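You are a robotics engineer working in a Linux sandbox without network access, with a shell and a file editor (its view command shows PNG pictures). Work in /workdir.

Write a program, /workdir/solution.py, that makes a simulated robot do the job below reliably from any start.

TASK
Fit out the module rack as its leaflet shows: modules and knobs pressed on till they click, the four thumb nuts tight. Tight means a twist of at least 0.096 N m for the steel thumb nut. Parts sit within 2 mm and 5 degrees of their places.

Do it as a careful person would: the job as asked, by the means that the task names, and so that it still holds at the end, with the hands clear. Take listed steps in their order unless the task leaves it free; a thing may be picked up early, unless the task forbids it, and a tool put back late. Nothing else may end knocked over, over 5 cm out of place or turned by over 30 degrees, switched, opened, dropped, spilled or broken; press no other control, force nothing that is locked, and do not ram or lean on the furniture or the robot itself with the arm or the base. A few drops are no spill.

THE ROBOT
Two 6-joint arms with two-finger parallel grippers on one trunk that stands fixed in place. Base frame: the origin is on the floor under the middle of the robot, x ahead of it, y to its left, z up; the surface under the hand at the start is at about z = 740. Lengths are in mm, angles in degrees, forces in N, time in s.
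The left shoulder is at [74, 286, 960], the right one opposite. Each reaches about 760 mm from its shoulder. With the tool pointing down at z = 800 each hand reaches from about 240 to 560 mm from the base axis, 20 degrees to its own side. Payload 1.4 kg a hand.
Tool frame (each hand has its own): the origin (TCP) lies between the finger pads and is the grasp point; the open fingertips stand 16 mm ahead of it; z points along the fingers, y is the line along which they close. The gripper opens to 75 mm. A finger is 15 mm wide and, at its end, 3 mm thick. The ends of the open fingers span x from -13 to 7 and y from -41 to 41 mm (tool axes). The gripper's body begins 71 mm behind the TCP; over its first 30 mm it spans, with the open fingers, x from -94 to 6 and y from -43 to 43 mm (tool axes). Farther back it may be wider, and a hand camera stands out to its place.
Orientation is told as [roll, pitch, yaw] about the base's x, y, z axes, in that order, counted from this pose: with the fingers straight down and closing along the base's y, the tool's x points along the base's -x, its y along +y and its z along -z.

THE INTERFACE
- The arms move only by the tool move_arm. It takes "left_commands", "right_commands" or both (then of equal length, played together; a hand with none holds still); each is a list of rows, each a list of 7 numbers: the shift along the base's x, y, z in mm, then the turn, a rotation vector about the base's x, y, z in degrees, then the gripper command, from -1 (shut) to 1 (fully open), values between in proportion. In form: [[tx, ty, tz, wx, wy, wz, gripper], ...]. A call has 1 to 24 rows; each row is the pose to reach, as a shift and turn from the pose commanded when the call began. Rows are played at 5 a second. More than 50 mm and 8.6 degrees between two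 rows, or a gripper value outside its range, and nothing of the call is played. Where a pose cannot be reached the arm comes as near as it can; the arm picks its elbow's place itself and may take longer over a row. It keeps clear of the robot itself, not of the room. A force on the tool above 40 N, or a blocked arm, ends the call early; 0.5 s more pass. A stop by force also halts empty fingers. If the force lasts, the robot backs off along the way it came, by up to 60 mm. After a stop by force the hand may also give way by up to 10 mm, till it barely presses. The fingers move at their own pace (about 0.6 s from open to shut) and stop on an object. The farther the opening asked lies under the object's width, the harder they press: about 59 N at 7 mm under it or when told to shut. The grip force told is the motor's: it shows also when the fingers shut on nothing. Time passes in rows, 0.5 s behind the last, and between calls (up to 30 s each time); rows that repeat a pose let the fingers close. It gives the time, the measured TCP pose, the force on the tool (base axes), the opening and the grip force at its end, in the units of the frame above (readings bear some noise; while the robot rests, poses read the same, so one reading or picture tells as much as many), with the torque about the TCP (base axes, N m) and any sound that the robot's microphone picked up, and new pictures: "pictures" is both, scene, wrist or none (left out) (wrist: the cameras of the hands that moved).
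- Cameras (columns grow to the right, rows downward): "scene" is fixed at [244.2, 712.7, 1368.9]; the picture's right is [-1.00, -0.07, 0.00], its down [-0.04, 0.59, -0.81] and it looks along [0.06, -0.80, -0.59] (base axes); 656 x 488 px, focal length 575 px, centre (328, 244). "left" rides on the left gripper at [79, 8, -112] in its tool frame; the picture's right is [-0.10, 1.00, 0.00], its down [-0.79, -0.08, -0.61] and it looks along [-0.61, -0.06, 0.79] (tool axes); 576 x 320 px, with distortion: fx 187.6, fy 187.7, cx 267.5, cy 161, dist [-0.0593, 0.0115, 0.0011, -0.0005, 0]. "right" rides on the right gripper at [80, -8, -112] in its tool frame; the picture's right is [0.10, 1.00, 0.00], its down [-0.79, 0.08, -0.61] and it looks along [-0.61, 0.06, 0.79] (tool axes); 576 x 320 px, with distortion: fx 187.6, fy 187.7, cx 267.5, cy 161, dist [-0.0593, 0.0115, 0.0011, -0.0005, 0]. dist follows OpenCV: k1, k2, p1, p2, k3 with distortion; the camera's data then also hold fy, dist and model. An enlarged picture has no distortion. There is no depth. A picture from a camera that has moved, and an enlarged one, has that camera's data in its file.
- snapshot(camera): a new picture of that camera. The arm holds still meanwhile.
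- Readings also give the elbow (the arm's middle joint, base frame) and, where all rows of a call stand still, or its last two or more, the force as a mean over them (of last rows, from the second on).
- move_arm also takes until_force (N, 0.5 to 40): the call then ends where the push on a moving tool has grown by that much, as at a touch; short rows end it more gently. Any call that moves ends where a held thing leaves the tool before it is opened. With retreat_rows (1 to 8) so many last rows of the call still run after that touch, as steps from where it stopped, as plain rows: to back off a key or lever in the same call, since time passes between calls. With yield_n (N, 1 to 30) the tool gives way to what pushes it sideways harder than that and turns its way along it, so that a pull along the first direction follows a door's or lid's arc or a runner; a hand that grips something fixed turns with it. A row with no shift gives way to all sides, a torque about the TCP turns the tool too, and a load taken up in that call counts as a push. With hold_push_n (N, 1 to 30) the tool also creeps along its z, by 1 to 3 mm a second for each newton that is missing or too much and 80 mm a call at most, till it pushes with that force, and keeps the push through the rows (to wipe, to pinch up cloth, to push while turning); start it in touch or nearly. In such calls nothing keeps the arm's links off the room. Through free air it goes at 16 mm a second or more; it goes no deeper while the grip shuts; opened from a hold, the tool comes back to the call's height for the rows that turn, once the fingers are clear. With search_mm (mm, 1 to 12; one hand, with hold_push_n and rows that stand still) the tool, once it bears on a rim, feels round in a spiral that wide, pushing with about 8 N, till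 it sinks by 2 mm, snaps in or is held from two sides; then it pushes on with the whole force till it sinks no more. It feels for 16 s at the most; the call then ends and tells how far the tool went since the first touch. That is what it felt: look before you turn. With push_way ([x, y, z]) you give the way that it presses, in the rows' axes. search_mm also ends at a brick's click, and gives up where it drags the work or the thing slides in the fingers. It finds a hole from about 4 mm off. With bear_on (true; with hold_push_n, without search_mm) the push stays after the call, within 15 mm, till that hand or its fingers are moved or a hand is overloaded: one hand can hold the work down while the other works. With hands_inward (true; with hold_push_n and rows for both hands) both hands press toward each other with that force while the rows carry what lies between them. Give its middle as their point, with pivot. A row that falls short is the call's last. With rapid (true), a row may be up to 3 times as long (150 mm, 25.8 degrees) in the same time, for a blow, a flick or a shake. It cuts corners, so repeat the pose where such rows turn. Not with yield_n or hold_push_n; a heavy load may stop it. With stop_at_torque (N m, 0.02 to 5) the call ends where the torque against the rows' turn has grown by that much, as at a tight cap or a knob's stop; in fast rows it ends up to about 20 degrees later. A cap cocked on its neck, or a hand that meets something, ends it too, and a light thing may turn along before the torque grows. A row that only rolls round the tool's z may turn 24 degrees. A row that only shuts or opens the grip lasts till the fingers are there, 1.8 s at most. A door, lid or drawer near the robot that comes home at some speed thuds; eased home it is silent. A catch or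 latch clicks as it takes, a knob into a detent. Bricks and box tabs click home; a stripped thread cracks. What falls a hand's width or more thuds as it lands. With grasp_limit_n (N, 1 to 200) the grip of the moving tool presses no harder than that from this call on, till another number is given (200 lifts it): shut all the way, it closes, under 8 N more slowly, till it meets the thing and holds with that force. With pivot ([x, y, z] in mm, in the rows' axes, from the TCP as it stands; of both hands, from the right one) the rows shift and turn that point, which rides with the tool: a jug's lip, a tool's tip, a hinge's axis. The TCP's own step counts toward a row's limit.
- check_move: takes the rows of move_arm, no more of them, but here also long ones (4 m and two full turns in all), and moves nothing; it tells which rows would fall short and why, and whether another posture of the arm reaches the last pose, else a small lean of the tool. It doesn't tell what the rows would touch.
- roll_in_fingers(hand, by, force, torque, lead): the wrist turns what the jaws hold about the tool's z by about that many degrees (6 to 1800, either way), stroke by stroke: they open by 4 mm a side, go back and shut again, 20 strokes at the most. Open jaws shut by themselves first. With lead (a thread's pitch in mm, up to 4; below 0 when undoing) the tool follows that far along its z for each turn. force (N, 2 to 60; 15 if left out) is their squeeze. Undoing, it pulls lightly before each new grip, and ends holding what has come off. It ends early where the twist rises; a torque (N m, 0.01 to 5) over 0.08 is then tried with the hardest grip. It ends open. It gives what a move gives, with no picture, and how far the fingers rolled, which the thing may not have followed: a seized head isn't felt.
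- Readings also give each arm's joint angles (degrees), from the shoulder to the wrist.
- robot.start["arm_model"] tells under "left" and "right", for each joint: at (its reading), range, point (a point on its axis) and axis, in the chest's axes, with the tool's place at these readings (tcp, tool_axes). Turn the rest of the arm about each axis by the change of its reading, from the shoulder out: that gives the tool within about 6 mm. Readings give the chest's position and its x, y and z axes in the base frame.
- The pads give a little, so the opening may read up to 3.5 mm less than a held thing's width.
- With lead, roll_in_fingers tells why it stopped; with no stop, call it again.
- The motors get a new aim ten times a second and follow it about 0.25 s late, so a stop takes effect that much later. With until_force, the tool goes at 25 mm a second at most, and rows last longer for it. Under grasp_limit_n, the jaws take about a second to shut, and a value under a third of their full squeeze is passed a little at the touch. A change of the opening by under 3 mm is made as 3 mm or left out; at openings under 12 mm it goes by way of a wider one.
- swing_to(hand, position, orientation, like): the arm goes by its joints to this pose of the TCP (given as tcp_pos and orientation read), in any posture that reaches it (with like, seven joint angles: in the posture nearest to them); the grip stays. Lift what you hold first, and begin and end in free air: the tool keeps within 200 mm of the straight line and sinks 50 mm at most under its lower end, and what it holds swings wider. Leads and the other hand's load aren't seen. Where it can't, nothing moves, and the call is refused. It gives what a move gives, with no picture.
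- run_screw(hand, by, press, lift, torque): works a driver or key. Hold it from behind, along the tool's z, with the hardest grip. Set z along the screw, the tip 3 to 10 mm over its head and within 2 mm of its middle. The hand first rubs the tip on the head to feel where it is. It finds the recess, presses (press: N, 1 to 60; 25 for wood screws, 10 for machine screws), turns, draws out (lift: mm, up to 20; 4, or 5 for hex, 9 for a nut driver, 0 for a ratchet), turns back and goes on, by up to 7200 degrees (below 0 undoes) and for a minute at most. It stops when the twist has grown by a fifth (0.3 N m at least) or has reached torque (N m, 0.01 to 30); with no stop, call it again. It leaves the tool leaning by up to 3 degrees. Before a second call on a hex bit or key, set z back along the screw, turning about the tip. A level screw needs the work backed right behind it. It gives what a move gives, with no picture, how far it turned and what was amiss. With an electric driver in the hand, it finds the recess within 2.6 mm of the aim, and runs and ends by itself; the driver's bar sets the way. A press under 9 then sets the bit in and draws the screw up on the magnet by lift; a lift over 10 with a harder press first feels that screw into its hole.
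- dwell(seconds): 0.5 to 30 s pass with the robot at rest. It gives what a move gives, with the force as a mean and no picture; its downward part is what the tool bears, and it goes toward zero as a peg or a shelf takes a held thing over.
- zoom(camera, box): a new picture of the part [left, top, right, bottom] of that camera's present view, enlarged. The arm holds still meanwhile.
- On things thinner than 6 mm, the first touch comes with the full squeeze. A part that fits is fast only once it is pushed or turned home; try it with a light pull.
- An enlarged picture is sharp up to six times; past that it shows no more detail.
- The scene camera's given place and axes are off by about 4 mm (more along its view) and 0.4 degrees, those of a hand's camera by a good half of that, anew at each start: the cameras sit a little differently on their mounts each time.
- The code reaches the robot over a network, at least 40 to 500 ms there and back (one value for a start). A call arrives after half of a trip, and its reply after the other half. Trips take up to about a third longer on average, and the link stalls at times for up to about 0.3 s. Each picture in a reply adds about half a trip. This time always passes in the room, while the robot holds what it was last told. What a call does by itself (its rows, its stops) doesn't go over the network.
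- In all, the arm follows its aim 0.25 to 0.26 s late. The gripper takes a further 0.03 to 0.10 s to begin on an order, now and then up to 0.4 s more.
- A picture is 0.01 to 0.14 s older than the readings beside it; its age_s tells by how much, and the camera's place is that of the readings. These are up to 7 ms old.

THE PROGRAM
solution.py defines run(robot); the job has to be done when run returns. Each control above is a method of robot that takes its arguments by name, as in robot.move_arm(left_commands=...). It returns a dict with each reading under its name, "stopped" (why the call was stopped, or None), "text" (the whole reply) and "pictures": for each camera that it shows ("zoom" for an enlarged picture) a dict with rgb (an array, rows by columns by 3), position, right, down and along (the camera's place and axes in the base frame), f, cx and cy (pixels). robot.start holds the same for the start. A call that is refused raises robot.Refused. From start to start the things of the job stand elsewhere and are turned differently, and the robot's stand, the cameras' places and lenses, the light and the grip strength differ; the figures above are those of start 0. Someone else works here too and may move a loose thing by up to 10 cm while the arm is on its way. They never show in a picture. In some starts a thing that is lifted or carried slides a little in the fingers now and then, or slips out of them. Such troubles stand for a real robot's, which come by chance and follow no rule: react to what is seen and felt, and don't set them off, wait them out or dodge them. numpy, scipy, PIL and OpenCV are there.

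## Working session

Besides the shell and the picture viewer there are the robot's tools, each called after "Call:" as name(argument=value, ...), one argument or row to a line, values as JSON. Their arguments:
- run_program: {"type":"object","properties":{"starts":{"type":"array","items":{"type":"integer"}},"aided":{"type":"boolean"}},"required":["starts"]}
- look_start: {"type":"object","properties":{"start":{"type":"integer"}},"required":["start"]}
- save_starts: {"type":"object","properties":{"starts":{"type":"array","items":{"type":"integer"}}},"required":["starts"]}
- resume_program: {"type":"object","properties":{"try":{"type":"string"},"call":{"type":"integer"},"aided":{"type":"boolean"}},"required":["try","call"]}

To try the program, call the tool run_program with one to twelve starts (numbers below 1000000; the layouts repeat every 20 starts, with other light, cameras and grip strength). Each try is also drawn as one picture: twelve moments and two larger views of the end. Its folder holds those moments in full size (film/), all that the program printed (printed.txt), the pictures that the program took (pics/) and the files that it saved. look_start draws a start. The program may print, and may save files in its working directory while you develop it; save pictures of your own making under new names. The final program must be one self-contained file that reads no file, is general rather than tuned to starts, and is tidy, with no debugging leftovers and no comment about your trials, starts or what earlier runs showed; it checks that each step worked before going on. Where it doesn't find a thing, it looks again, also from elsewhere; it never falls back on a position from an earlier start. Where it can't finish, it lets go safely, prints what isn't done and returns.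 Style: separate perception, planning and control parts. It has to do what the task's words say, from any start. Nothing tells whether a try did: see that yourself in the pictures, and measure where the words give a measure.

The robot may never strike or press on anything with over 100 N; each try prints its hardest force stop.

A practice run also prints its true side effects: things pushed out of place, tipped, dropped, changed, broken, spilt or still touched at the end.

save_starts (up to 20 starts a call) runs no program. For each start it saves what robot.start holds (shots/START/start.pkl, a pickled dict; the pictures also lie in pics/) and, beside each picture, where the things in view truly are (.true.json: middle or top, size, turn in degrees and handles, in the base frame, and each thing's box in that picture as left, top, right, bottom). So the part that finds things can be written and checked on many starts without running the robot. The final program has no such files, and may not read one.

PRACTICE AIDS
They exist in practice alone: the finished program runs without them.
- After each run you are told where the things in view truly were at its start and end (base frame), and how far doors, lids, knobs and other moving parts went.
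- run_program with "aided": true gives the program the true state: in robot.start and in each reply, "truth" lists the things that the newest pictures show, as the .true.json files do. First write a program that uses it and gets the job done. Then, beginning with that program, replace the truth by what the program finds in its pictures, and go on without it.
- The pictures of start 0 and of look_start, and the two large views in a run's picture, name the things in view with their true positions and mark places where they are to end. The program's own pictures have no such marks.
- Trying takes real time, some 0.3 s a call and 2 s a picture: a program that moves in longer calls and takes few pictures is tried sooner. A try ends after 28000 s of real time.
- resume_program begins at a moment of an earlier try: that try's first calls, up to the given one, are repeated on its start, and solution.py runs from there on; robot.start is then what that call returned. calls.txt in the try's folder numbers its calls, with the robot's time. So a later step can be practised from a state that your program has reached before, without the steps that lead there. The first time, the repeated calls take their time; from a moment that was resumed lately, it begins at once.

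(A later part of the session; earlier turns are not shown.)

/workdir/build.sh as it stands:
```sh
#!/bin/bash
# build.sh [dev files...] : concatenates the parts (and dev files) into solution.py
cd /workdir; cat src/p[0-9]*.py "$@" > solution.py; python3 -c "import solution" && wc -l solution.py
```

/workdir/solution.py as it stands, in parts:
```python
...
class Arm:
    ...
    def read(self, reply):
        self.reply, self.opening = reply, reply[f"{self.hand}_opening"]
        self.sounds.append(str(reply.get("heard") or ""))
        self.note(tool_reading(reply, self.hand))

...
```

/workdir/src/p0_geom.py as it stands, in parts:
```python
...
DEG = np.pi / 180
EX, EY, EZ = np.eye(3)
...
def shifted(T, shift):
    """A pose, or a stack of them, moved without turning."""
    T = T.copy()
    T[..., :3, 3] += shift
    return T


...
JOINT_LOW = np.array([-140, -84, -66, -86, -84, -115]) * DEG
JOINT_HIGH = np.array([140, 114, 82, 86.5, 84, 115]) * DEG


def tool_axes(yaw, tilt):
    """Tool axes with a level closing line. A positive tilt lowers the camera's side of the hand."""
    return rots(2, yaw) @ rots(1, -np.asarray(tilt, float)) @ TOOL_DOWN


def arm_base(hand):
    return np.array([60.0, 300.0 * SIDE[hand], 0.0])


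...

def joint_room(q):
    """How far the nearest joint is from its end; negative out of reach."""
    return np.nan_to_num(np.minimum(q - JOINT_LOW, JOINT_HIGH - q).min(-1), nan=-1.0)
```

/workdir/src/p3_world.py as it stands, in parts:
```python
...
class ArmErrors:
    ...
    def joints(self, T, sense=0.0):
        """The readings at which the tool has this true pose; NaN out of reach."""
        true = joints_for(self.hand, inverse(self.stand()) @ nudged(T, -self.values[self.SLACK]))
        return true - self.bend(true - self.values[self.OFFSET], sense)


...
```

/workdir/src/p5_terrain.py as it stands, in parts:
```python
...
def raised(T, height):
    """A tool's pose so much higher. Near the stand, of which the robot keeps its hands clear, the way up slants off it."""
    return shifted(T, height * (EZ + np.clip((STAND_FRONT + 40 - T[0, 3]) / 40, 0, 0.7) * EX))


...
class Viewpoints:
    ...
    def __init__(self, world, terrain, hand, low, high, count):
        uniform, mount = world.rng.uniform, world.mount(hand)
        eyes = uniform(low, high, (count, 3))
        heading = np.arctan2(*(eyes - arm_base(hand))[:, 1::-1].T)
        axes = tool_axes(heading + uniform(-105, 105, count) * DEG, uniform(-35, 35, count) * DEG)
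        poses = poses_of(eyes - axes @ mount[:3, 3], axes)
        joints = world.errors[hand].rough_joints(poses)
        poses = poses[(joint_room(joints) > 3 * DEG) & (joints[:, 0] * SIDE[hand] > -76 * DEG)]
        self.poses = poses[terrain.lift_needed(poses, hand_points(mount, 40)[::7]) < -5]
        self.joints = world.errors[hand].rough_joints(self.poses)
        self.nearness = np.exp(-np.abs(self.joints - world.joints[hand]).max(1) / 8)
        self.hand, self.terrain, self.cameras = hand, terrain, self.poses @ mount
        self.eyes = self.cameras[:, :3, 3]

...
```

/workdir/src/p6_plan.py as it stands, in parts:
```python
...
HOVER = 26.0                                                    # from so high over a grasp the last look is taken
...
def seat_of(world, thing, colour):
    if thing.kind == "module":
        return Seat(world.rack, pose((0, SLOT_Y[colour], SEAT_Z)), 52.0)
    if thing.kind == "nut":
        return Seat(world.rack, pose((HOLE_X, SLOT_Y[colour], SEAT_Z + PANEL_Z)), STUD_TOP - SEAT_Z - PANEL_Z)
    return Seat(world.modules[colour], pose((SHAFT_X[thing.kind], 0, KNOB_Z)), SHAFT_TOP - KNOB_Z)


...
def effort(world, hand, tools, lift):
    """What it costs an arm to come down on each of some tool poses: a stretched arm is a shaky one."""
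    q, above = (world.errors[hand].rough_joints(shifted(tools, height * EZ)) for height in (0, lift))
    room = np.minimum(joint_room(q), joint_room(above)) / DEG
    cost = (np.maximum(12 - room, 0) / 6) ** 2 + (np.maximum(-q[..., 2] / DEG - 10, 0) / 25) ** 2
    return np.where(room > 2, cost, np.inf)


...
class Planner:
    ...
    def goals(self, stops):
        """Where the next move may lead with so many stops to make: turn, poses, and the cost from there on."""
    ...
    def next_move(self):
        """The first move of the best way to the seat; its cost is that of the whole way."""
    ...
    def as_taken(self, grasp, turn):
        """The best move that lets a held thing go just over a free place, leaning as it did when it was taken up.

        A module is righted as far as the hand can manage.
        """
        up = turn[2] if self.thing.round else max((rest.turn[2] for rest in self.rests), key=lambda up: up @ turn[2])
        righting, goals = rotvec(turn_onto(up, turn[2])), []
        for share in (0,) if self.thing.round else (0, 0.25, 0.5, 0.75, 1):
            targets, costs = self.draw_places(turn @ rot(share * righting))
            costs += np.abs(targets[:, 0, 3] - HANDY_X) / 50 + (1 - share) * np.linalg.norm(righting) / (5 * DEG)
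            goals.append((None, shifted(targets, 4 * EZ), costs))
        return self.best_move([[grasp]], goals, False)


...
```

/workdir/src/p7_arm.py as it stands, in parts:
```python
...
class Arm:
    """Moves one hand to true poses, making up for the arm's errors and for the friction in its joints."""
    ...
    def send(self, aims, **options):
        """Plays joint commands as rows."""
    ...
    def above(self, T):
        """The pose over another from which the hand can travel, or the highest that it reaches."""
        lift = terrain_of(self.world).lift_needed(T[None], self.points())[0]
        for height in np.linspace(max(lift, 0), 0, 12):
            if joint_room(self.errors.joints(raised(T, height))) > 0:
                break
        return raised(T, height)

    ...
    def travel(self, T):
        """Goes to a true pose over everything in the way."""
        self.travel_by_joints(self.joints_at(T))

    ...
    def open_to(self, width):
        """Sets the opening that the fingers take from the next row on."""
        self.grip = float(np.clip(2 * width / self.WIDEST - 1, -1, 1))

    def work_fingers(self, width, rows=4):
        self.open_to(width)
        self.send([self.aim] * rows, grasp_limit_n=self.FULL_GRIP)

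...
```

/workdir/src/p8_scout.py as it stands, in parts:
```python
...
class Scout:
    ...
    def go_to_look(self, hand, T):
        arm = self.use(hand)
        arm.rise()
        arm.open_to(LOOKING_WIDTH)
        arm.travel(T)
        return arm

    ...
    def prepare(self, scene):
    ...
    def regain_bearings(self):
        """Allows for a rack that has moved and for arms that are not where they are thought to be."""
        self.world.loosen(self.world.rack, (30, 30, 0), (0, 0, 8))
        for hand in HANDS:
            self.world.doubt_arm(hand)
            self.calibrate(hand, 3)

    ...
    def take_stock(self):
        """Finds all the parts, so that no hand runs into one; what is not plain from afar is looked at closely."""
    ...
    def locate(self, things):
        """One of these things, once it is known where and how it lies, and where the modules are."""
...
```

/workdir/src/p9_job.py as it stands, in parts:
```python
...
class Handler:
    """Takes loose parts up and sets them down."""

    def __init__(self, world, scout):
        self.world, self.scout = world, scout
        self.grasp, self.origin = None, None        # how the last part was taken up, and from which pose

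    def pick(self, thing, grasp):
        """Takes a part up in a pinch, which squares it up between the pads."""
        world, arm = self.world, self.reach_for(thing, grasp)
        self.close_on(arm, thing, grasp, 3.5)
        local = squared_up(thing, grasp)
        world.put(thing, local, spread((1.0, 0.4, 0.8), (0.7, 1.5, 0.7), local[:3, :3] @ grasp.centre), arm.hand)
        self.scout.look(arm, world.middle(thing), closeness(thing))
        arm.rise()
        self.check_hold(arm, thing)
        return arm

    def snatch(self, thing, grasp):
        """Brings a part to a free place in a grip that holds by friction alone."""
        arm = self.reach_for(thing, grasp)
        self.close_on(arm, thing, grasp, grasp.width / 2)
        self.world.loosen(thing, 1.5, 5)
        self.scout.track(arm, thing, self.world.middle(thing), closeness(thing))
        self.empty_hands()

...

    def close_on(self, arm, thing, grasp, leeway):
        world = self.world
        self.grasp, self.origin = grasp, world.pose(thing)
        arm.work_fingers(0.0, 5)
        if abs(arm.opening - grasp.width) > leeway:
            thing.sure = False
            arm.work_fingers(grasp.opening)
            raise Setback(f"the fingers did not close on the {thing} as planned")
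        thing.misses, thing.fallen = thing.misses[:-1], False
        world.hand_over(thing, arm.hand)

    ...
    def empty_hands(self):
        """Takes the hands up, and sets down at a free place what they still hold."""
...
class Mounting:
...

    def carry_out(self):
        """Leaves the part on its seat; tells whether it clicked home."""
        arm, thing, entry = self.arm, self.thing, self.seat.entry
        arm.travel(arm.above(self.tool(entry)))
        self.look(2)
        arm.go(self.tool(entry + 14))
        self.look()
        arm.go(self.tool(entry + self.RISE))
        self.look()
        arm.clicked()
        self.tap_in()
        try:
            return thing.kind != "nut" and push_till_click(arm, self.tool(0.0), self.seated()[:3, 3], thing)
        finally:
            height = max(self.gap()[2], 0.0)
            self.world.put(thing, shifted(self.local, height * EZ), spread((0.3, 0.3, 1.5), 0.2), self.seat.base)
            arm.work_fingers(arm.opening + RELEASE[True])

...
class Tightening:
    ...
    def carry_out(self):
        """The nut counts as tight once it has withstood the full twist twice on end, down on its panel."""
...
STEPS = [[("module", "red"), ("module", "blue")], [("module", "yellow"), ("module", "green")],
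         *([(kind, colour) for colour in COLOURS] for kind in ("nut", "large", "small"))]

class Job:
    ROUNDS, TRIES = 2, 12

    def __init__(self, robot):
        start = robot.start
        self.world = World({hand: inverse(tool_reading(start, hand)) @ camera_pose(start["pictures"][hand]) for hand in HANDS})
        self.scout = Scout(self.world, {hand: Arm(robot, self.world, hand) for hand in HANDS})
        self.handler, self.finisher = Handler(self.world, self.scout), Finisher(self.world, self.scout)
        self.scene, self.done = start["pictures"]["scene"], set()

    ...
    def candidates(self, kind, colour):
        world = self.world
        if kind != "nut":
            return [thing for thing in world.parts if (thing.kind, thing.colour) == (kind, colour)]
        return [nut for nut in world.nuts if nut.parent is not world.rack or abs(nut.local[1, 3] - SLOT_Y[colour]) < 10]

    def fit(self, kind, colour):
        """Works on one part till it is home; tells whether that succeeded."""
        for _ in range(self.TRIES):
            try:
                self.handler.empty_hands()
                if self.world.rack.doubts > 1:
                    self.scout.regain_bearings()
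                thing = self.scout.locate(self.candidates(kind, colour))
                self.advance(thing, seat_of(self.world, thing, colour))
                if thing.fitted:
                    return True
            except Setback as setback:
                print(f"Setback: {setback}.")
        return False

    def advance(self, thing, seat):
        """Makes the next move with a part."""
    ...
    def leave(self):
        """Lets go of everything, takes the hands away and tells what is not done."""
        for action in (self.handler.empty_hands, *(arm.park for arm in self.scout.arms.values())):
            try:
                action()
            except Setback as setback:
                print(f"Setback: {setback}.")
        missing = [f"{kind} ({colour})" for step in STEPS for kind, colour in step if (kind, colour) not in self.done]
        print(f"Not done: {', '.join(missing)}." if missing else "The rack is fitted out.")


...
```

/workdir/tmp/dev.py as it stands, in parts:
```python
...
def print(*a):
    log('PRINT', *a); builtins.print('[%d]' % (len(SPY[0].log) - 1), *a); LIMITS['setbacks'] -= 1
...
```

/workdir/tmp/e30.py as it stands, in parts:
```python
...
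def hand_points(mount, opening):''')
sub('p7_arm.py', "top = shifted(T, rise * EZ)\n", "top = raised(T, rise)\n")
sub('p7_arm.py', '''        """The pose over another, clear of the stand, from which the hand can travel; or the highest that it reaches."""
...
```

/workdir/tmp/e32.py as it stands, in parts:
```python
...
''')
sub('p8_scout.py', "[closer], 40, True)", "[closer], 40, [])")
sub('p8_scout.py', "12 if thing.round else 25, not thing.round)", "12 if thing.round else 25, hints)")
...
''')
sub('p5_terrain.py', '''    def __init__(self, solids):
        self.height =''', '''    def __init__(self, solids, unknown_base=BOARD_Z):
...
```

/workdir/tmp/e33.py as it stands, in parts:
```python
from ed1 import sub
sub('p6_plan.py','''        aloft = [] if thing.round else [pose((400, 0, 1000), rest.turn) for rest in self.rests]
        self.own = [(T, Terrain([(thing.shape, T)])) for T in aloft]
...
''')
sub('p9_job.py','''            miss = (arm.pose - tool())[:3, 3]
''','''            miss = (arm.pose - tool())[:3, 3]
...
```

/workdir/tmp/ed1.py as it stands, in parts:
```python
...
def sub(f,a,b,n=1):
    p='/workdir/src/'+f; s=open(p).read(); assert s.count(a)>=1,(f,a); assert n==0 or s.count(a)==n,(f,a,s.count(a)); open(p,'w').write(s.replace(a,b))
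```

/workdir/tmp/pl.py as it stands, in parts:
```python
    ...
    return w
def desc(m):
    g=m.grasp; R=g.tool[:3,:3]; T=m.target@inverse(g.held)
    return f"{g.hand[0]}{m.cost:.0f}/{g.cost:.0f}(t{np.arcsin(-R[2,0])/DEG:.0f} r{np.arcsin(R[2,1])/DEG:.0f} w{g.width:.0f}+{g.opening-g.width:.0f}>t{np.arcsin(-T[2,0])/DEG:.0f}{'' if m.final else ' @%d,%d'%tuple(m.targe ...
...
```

View /workdir/tmp/m.png

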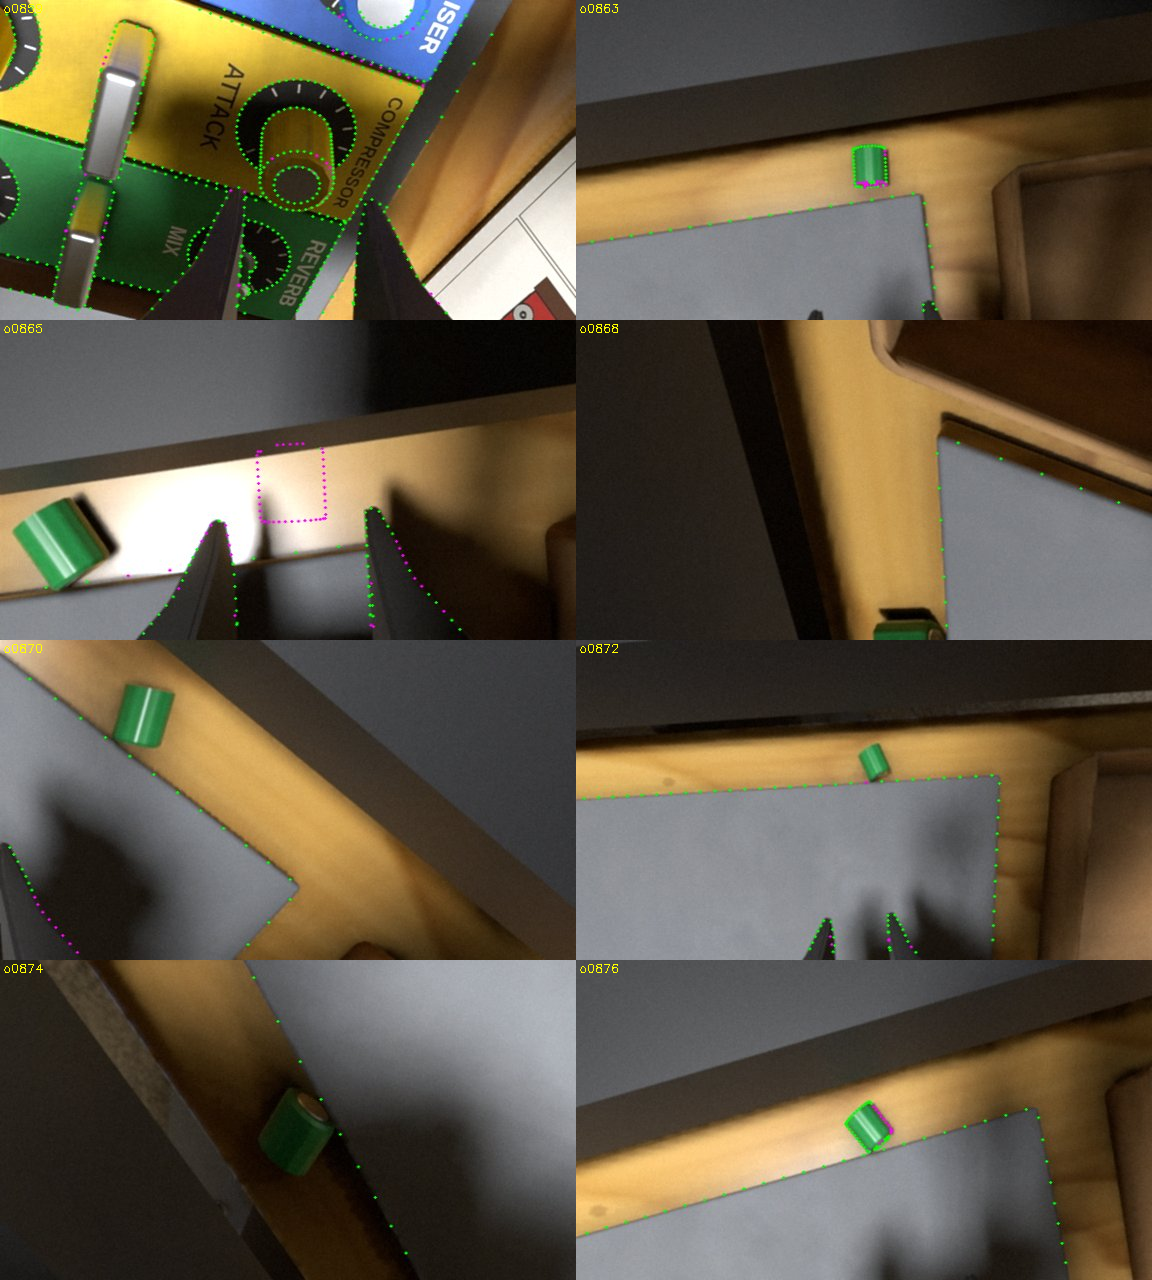

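```bash
cd /workdir; export OPENBLAS_NUM_THREADS=1; cd tmp; python3 - <<'E'
from ed1 import sub
f='p0_geom.py'
sub(f,'''JOINT_HIGH = np.array([140, 114, 82, 86.5, 84, 115]) * DEG
''','''JOINT_HIGH = np.array([140, 114, 82, 86.5, 84, 115]) * DEG
EASY_LOW = np.array([-140, -84, -58, -86, -84, -115]) * DEG     # the readings of a nearly straight arm are unreliable
''')
sub(f,'''def joint_room(q):''','''def joint_room(q, low=JOINT_LOW):''')
sub(f,'''np.minimum(q - JOINT_LOW, JOINT_HIGH - q)''','''np.minimum(q - low, JOINT_HIGH - q)''')
f='p5_terrain.py'
sub(f,'''        eyes = uniform(low, high, (count, 3))
        heading = np.arctan2(*(eyes - arm_base(hand))[:, 1::-1].T)
        axes = tool_axes(heading + uniform(-105, 105, count) * DEG, uniform(-35, 35, count) * DEG)
''','''        eyes = uniform(low, high, (count, 3))
        eyes = eyes[np.linalg.norm(np.abs(eyes[:, :2]) - arm_base("left")[:2], axis=1) > 130]
        heading = np.arctan2(*(eyes - arm_base(hand))[:, 1::-1].T)
        axes = tool_axes(heading + uniform(-105, 105, len(eyes)) * DEG, uniform(-35, 35, len(eyes)) * DEG)
''')
sub(f,'''(joint_room(joints) > 3 * DEG)''','''(joint_room(joints, EASY_LOW) > 3 * DEG)''')
f='p6_plan.py'
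sub(f,'''np.minimum(joint_room(q), joint_room(above)) / DEG''','''np.minimum(joint_room(q, EASY_LOW), joint_room(above, EASY_LOW)) / DEG''')
sub(f,'''            goals.append((None, shifted(targets, 4 * EZ), costs))''','''            goals += [(None, shifted(targets, drop * EZ), costs + drop) for drop in ((4, 8, 12) if self.thing.round else (4,))]''')
f='p7_arm.py'
sub(f,'''            if joint_room(self.errors.joints(raised(T, height))) > 0:''','''            if joint_room(self.errors.joints(raised(T, height)), EASY_LOW if height > 1.5 * HOVER else JOINT_LOW) > 0:''')
sub(f,'''    def work_fingers(self, width, rows=4):
        self.open_to(width)
        self.send([self.aim] * rows, grasp_limit_n=self.FULL_GRIP)''','''    def work_fingers(self, width, rows=4, force=FULL_GRIP):
        self.open_to(width)
        self.send([self.aim] * rows, grasp_limit_n=force)''')
f='p8_scout.py'
sub(f,'''        arm.travel(T)
        return arm''','''        with contextlib.suppress(Setback):      # a look from where the arm got to will do
            arm.travel(T)
        return arm''')
f='p9_job.py'
sub(f,'''        self.close_on(arm, thing, grasp, 3.5)''','''        self.close_on(arm, thing, grasp, 3.5, Arm.FULL_GRIP)''')
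sub(f,'''        self.close_on(arm, thing, grasp, grasp.width / 2)''','''        self.close_on(arm, thing, grasp, grasp.width / 2, self.LIGHT_GRIP if thing.round else Arm.FULL_GRIP)''')
sub(f,'''    """Takes loose parts up and sets them down."""
''','''    """Takes loose parts up and sets them down."""

    LIGHT_GRIP = 12.0       # N; a hard squeeze would shoot a round part out from between the fingertips
''')
sub(f,'''    def close_on(self, arm, thing, grasp, leeway):''','''    def close_on(self, arm, thing, grasp, leeway, force):''')
sub(f,'''        arm.work_fingers(0.0, 5)''','''        arm.work_fingers(0.0, 5 if force == Arm.FULL_GRIP else 9, force)''')
sub(f,'''    def carry_out(self):
        self.scout.prepare(self.scene)
        self.scout.take_stock()
        for step in STEPS:''','''    def carry_out(self):
        for action in (lambda: self.scout.prepare(self.scene), self.scout.take_stock):
            if not any(attempt(action) for _ in range(3)):
                return
        for step in STEPS:''')
sub(f,'''        for _ in range(self.TRIES):
            try:
                self.handler.empty_hands()
                if self.world.rack.doubts > 1:
                    self.scout.regain_bearings()
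                thing = self.scout.locate(self.candidates(kind, colour))
                self.advance(thing, seat_of(self.world, thing, colour))
                if thing.fitted:
                    return True
            except Setback as setback:
                print(f"Setback: {setback}.")
        return False
''','''        def next_move():
            self.handler.empty_hands()
            if self.world.rack.doubts > 1:
                self.scout.regain_bearings()
            thing = self.scout.locate(self.candidates(kind, colour))
            self.advance(thing, seat_of(self.world, thing, colour))

        for _ in range(self.TRIES):
            attempt(next_move)
            if any(thing.fitted for thing in self.candidates(kind, colour)):
                return True
        return False
''')
sub(f,'''            try:
                action()
            except Setback as setback:
                print(f"Setback: {setback}.")
        missing''','''            attempt(action)
        missing''')
sub(f,'''    except Setback as setback:
        print(f"Setback: {setback}.")
    finally:''','''    finally:''')
sub(f,'''class Job:
''','''def attempt(action):
    """Tells whether an action went through without a setback."""
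    try:
        action()
    except Setback as setback:
        print(f"Setback: {setback}.")
        return False
    return True


class Job:
''')
E
cd ..; sed -i 's/def desc(m):/def desc(m):\n    if m is None: return "NOPLACE"/' tmp/pl.py; (python3 tmp/pl.py 0 $(seq 0 9) > tmp/g1.txt 2>&1 & python3 tmp/pl.py 0 $(seq 10 19) > tmp/g2.txt 2>&1; wait); cat tmp/g1.txt tmp/g2.txt | grep "moves\|SNATCH\|NONE\|NOPL\|strokes\|Error\|[lr][0-9]*/[1-9][0-9](" | cut -c1-230
```

```text
0 (411, -30) moves 21 cpu 10
    green small knob[170 267 748]: SNATCH3.4/15.8 l10/3(t-26 r3 w16+8>t-26 @345,162a90) r10/0(t30 r-0 w16+16>t-40 @285,-95a20) r1/0(t7 r-0 w16+16>t7)
1 (461, 20) moves 17 cpu 4
2 (461, 120) moves 18 cpu 8
    thumb nut[577  18 749]: SNATCH1.2/7.3 r8/1(t46 r17 w20+12>t46 @349,69a90) r10/2(t-30 r-0 w18+16>t40 @325,80a20) l1/1(t7 r-0 w18+16>t7)
3 (411, 70) moves 20 cpu 6
4 (561, 20) moves 20 cpu 5
    thumb nut[ 647 -104  756]: r10/3(t45 r0 w18+16>t45) strokes 9
5 (511, 20) moves 18 cpu 4
6 (461, 20) moves 21 cpu 6
7 (511, 20) moves 23 cpu 14
    blue module[554 176 770]: SNATCH0.8/None l6/1(t29 r1 w48+24>t29 @579,167a88) l16/3(t35 r-0 w8+13>t-52 @336,242a0) l4/0(t22 r0 w26+13>t22)
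    blue large knob[638  50 751]: SNATCH5.1/None l12/5(t39 r-16 w27+9>t39 @392,37a90) l11/2(t29 r15 w21+16>t-40 @381,155a20) l2/0(t15 r-0 w21+16>t15)
8 (461, 120) moves 20 cpu 6
9 (511, 20) moves 19 cpu 5
10 (561, -30) moves 20 cpu 8
    thumb nut[389  81 756]: l4/0(t30 r0 w18+16>t30) strokes 9
11 (511, -80) moves 18 cpu 4
12 (511, -30) moves 22 cpu 9
    yellow module[ 538 -166  770]: r29/10(t22 r2 w53+9>t22 @538,-220a88) r14/3(t50 r0 w8+13>t-38 @517,-256a0) r4/0(t22 r0 w26+13>t22)
    thumb nut[614  47 756]: SNATCH5.7/12.3 l8/6(t28 r-25 w20+12>t36 @549,131a20) l8/1(t5 r10 w18+16>t22 @500,131a0) l2/0(t22 r0 w18+16>t22)
13 (511, 20) moves 24 cpu 10
    thumb nut[627 -15 749]: SNATCH8.8/None r16/9(t37 r28 w20+12>t37 @360,124a90) l15/6(t-18 r-14 w18+9>t55 @359,32a20) r2/1(t15 r-0 w18+16>t15)
14 (511, 70) moves 20 cpu 6
15 (461, 20) moves 26 cpu 16
    blue module[435 164 770]: l21/11(t50 r0 w8+9>t-38 @294,256a0) l3/0(t15 r0 w26+13>t15)
    thumb nut[592  -7 746]: SNATCH4.5/12.1 r16/5(t54 r-0 w18+10>t54 @446,-140a180) r21/4(t-22 r-0 w18+16>t54 @352,-115a104) r9/1(t-30 r0 w18+16>t40 @354,-128a20) r1/0(t15 r0 w18+16>t15)
    red large knob[560 -66 758]: SNATCH2.1/9.2 r6/2(t-45 r-0 w21+11>t-45 @282,-171a0) r3/0(t22 r0 w21+16>t22)
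16 (461, -30) moves 21 cpu 9
17 (461, -30) moves 16 cpu 4
18 (511, 70) moves 22 cpu 8
    thumb nut[614 132 756]: SNATCH4.1/10.7 l15/4(t30 r-25 w20+12>t30 @365,263a0) l1/0(t15 r0 w18+16>t15)
19 (461, -80) moves 17 cpu 7
    thumb nut[557 -14 756]: r16/15(t18 r15 w18+9>t19)
```

```bash
cd /workdir; ./build.sh tmp/dev.py && python3 -c "import ast;ast.parse(open('solution.py').read())"; df -h /workdir | tail -1; du -sh runs
```

```text
2954 solution.py
/dev/vda        252G  6.0G   76G   8% /
4.5G	runs
```

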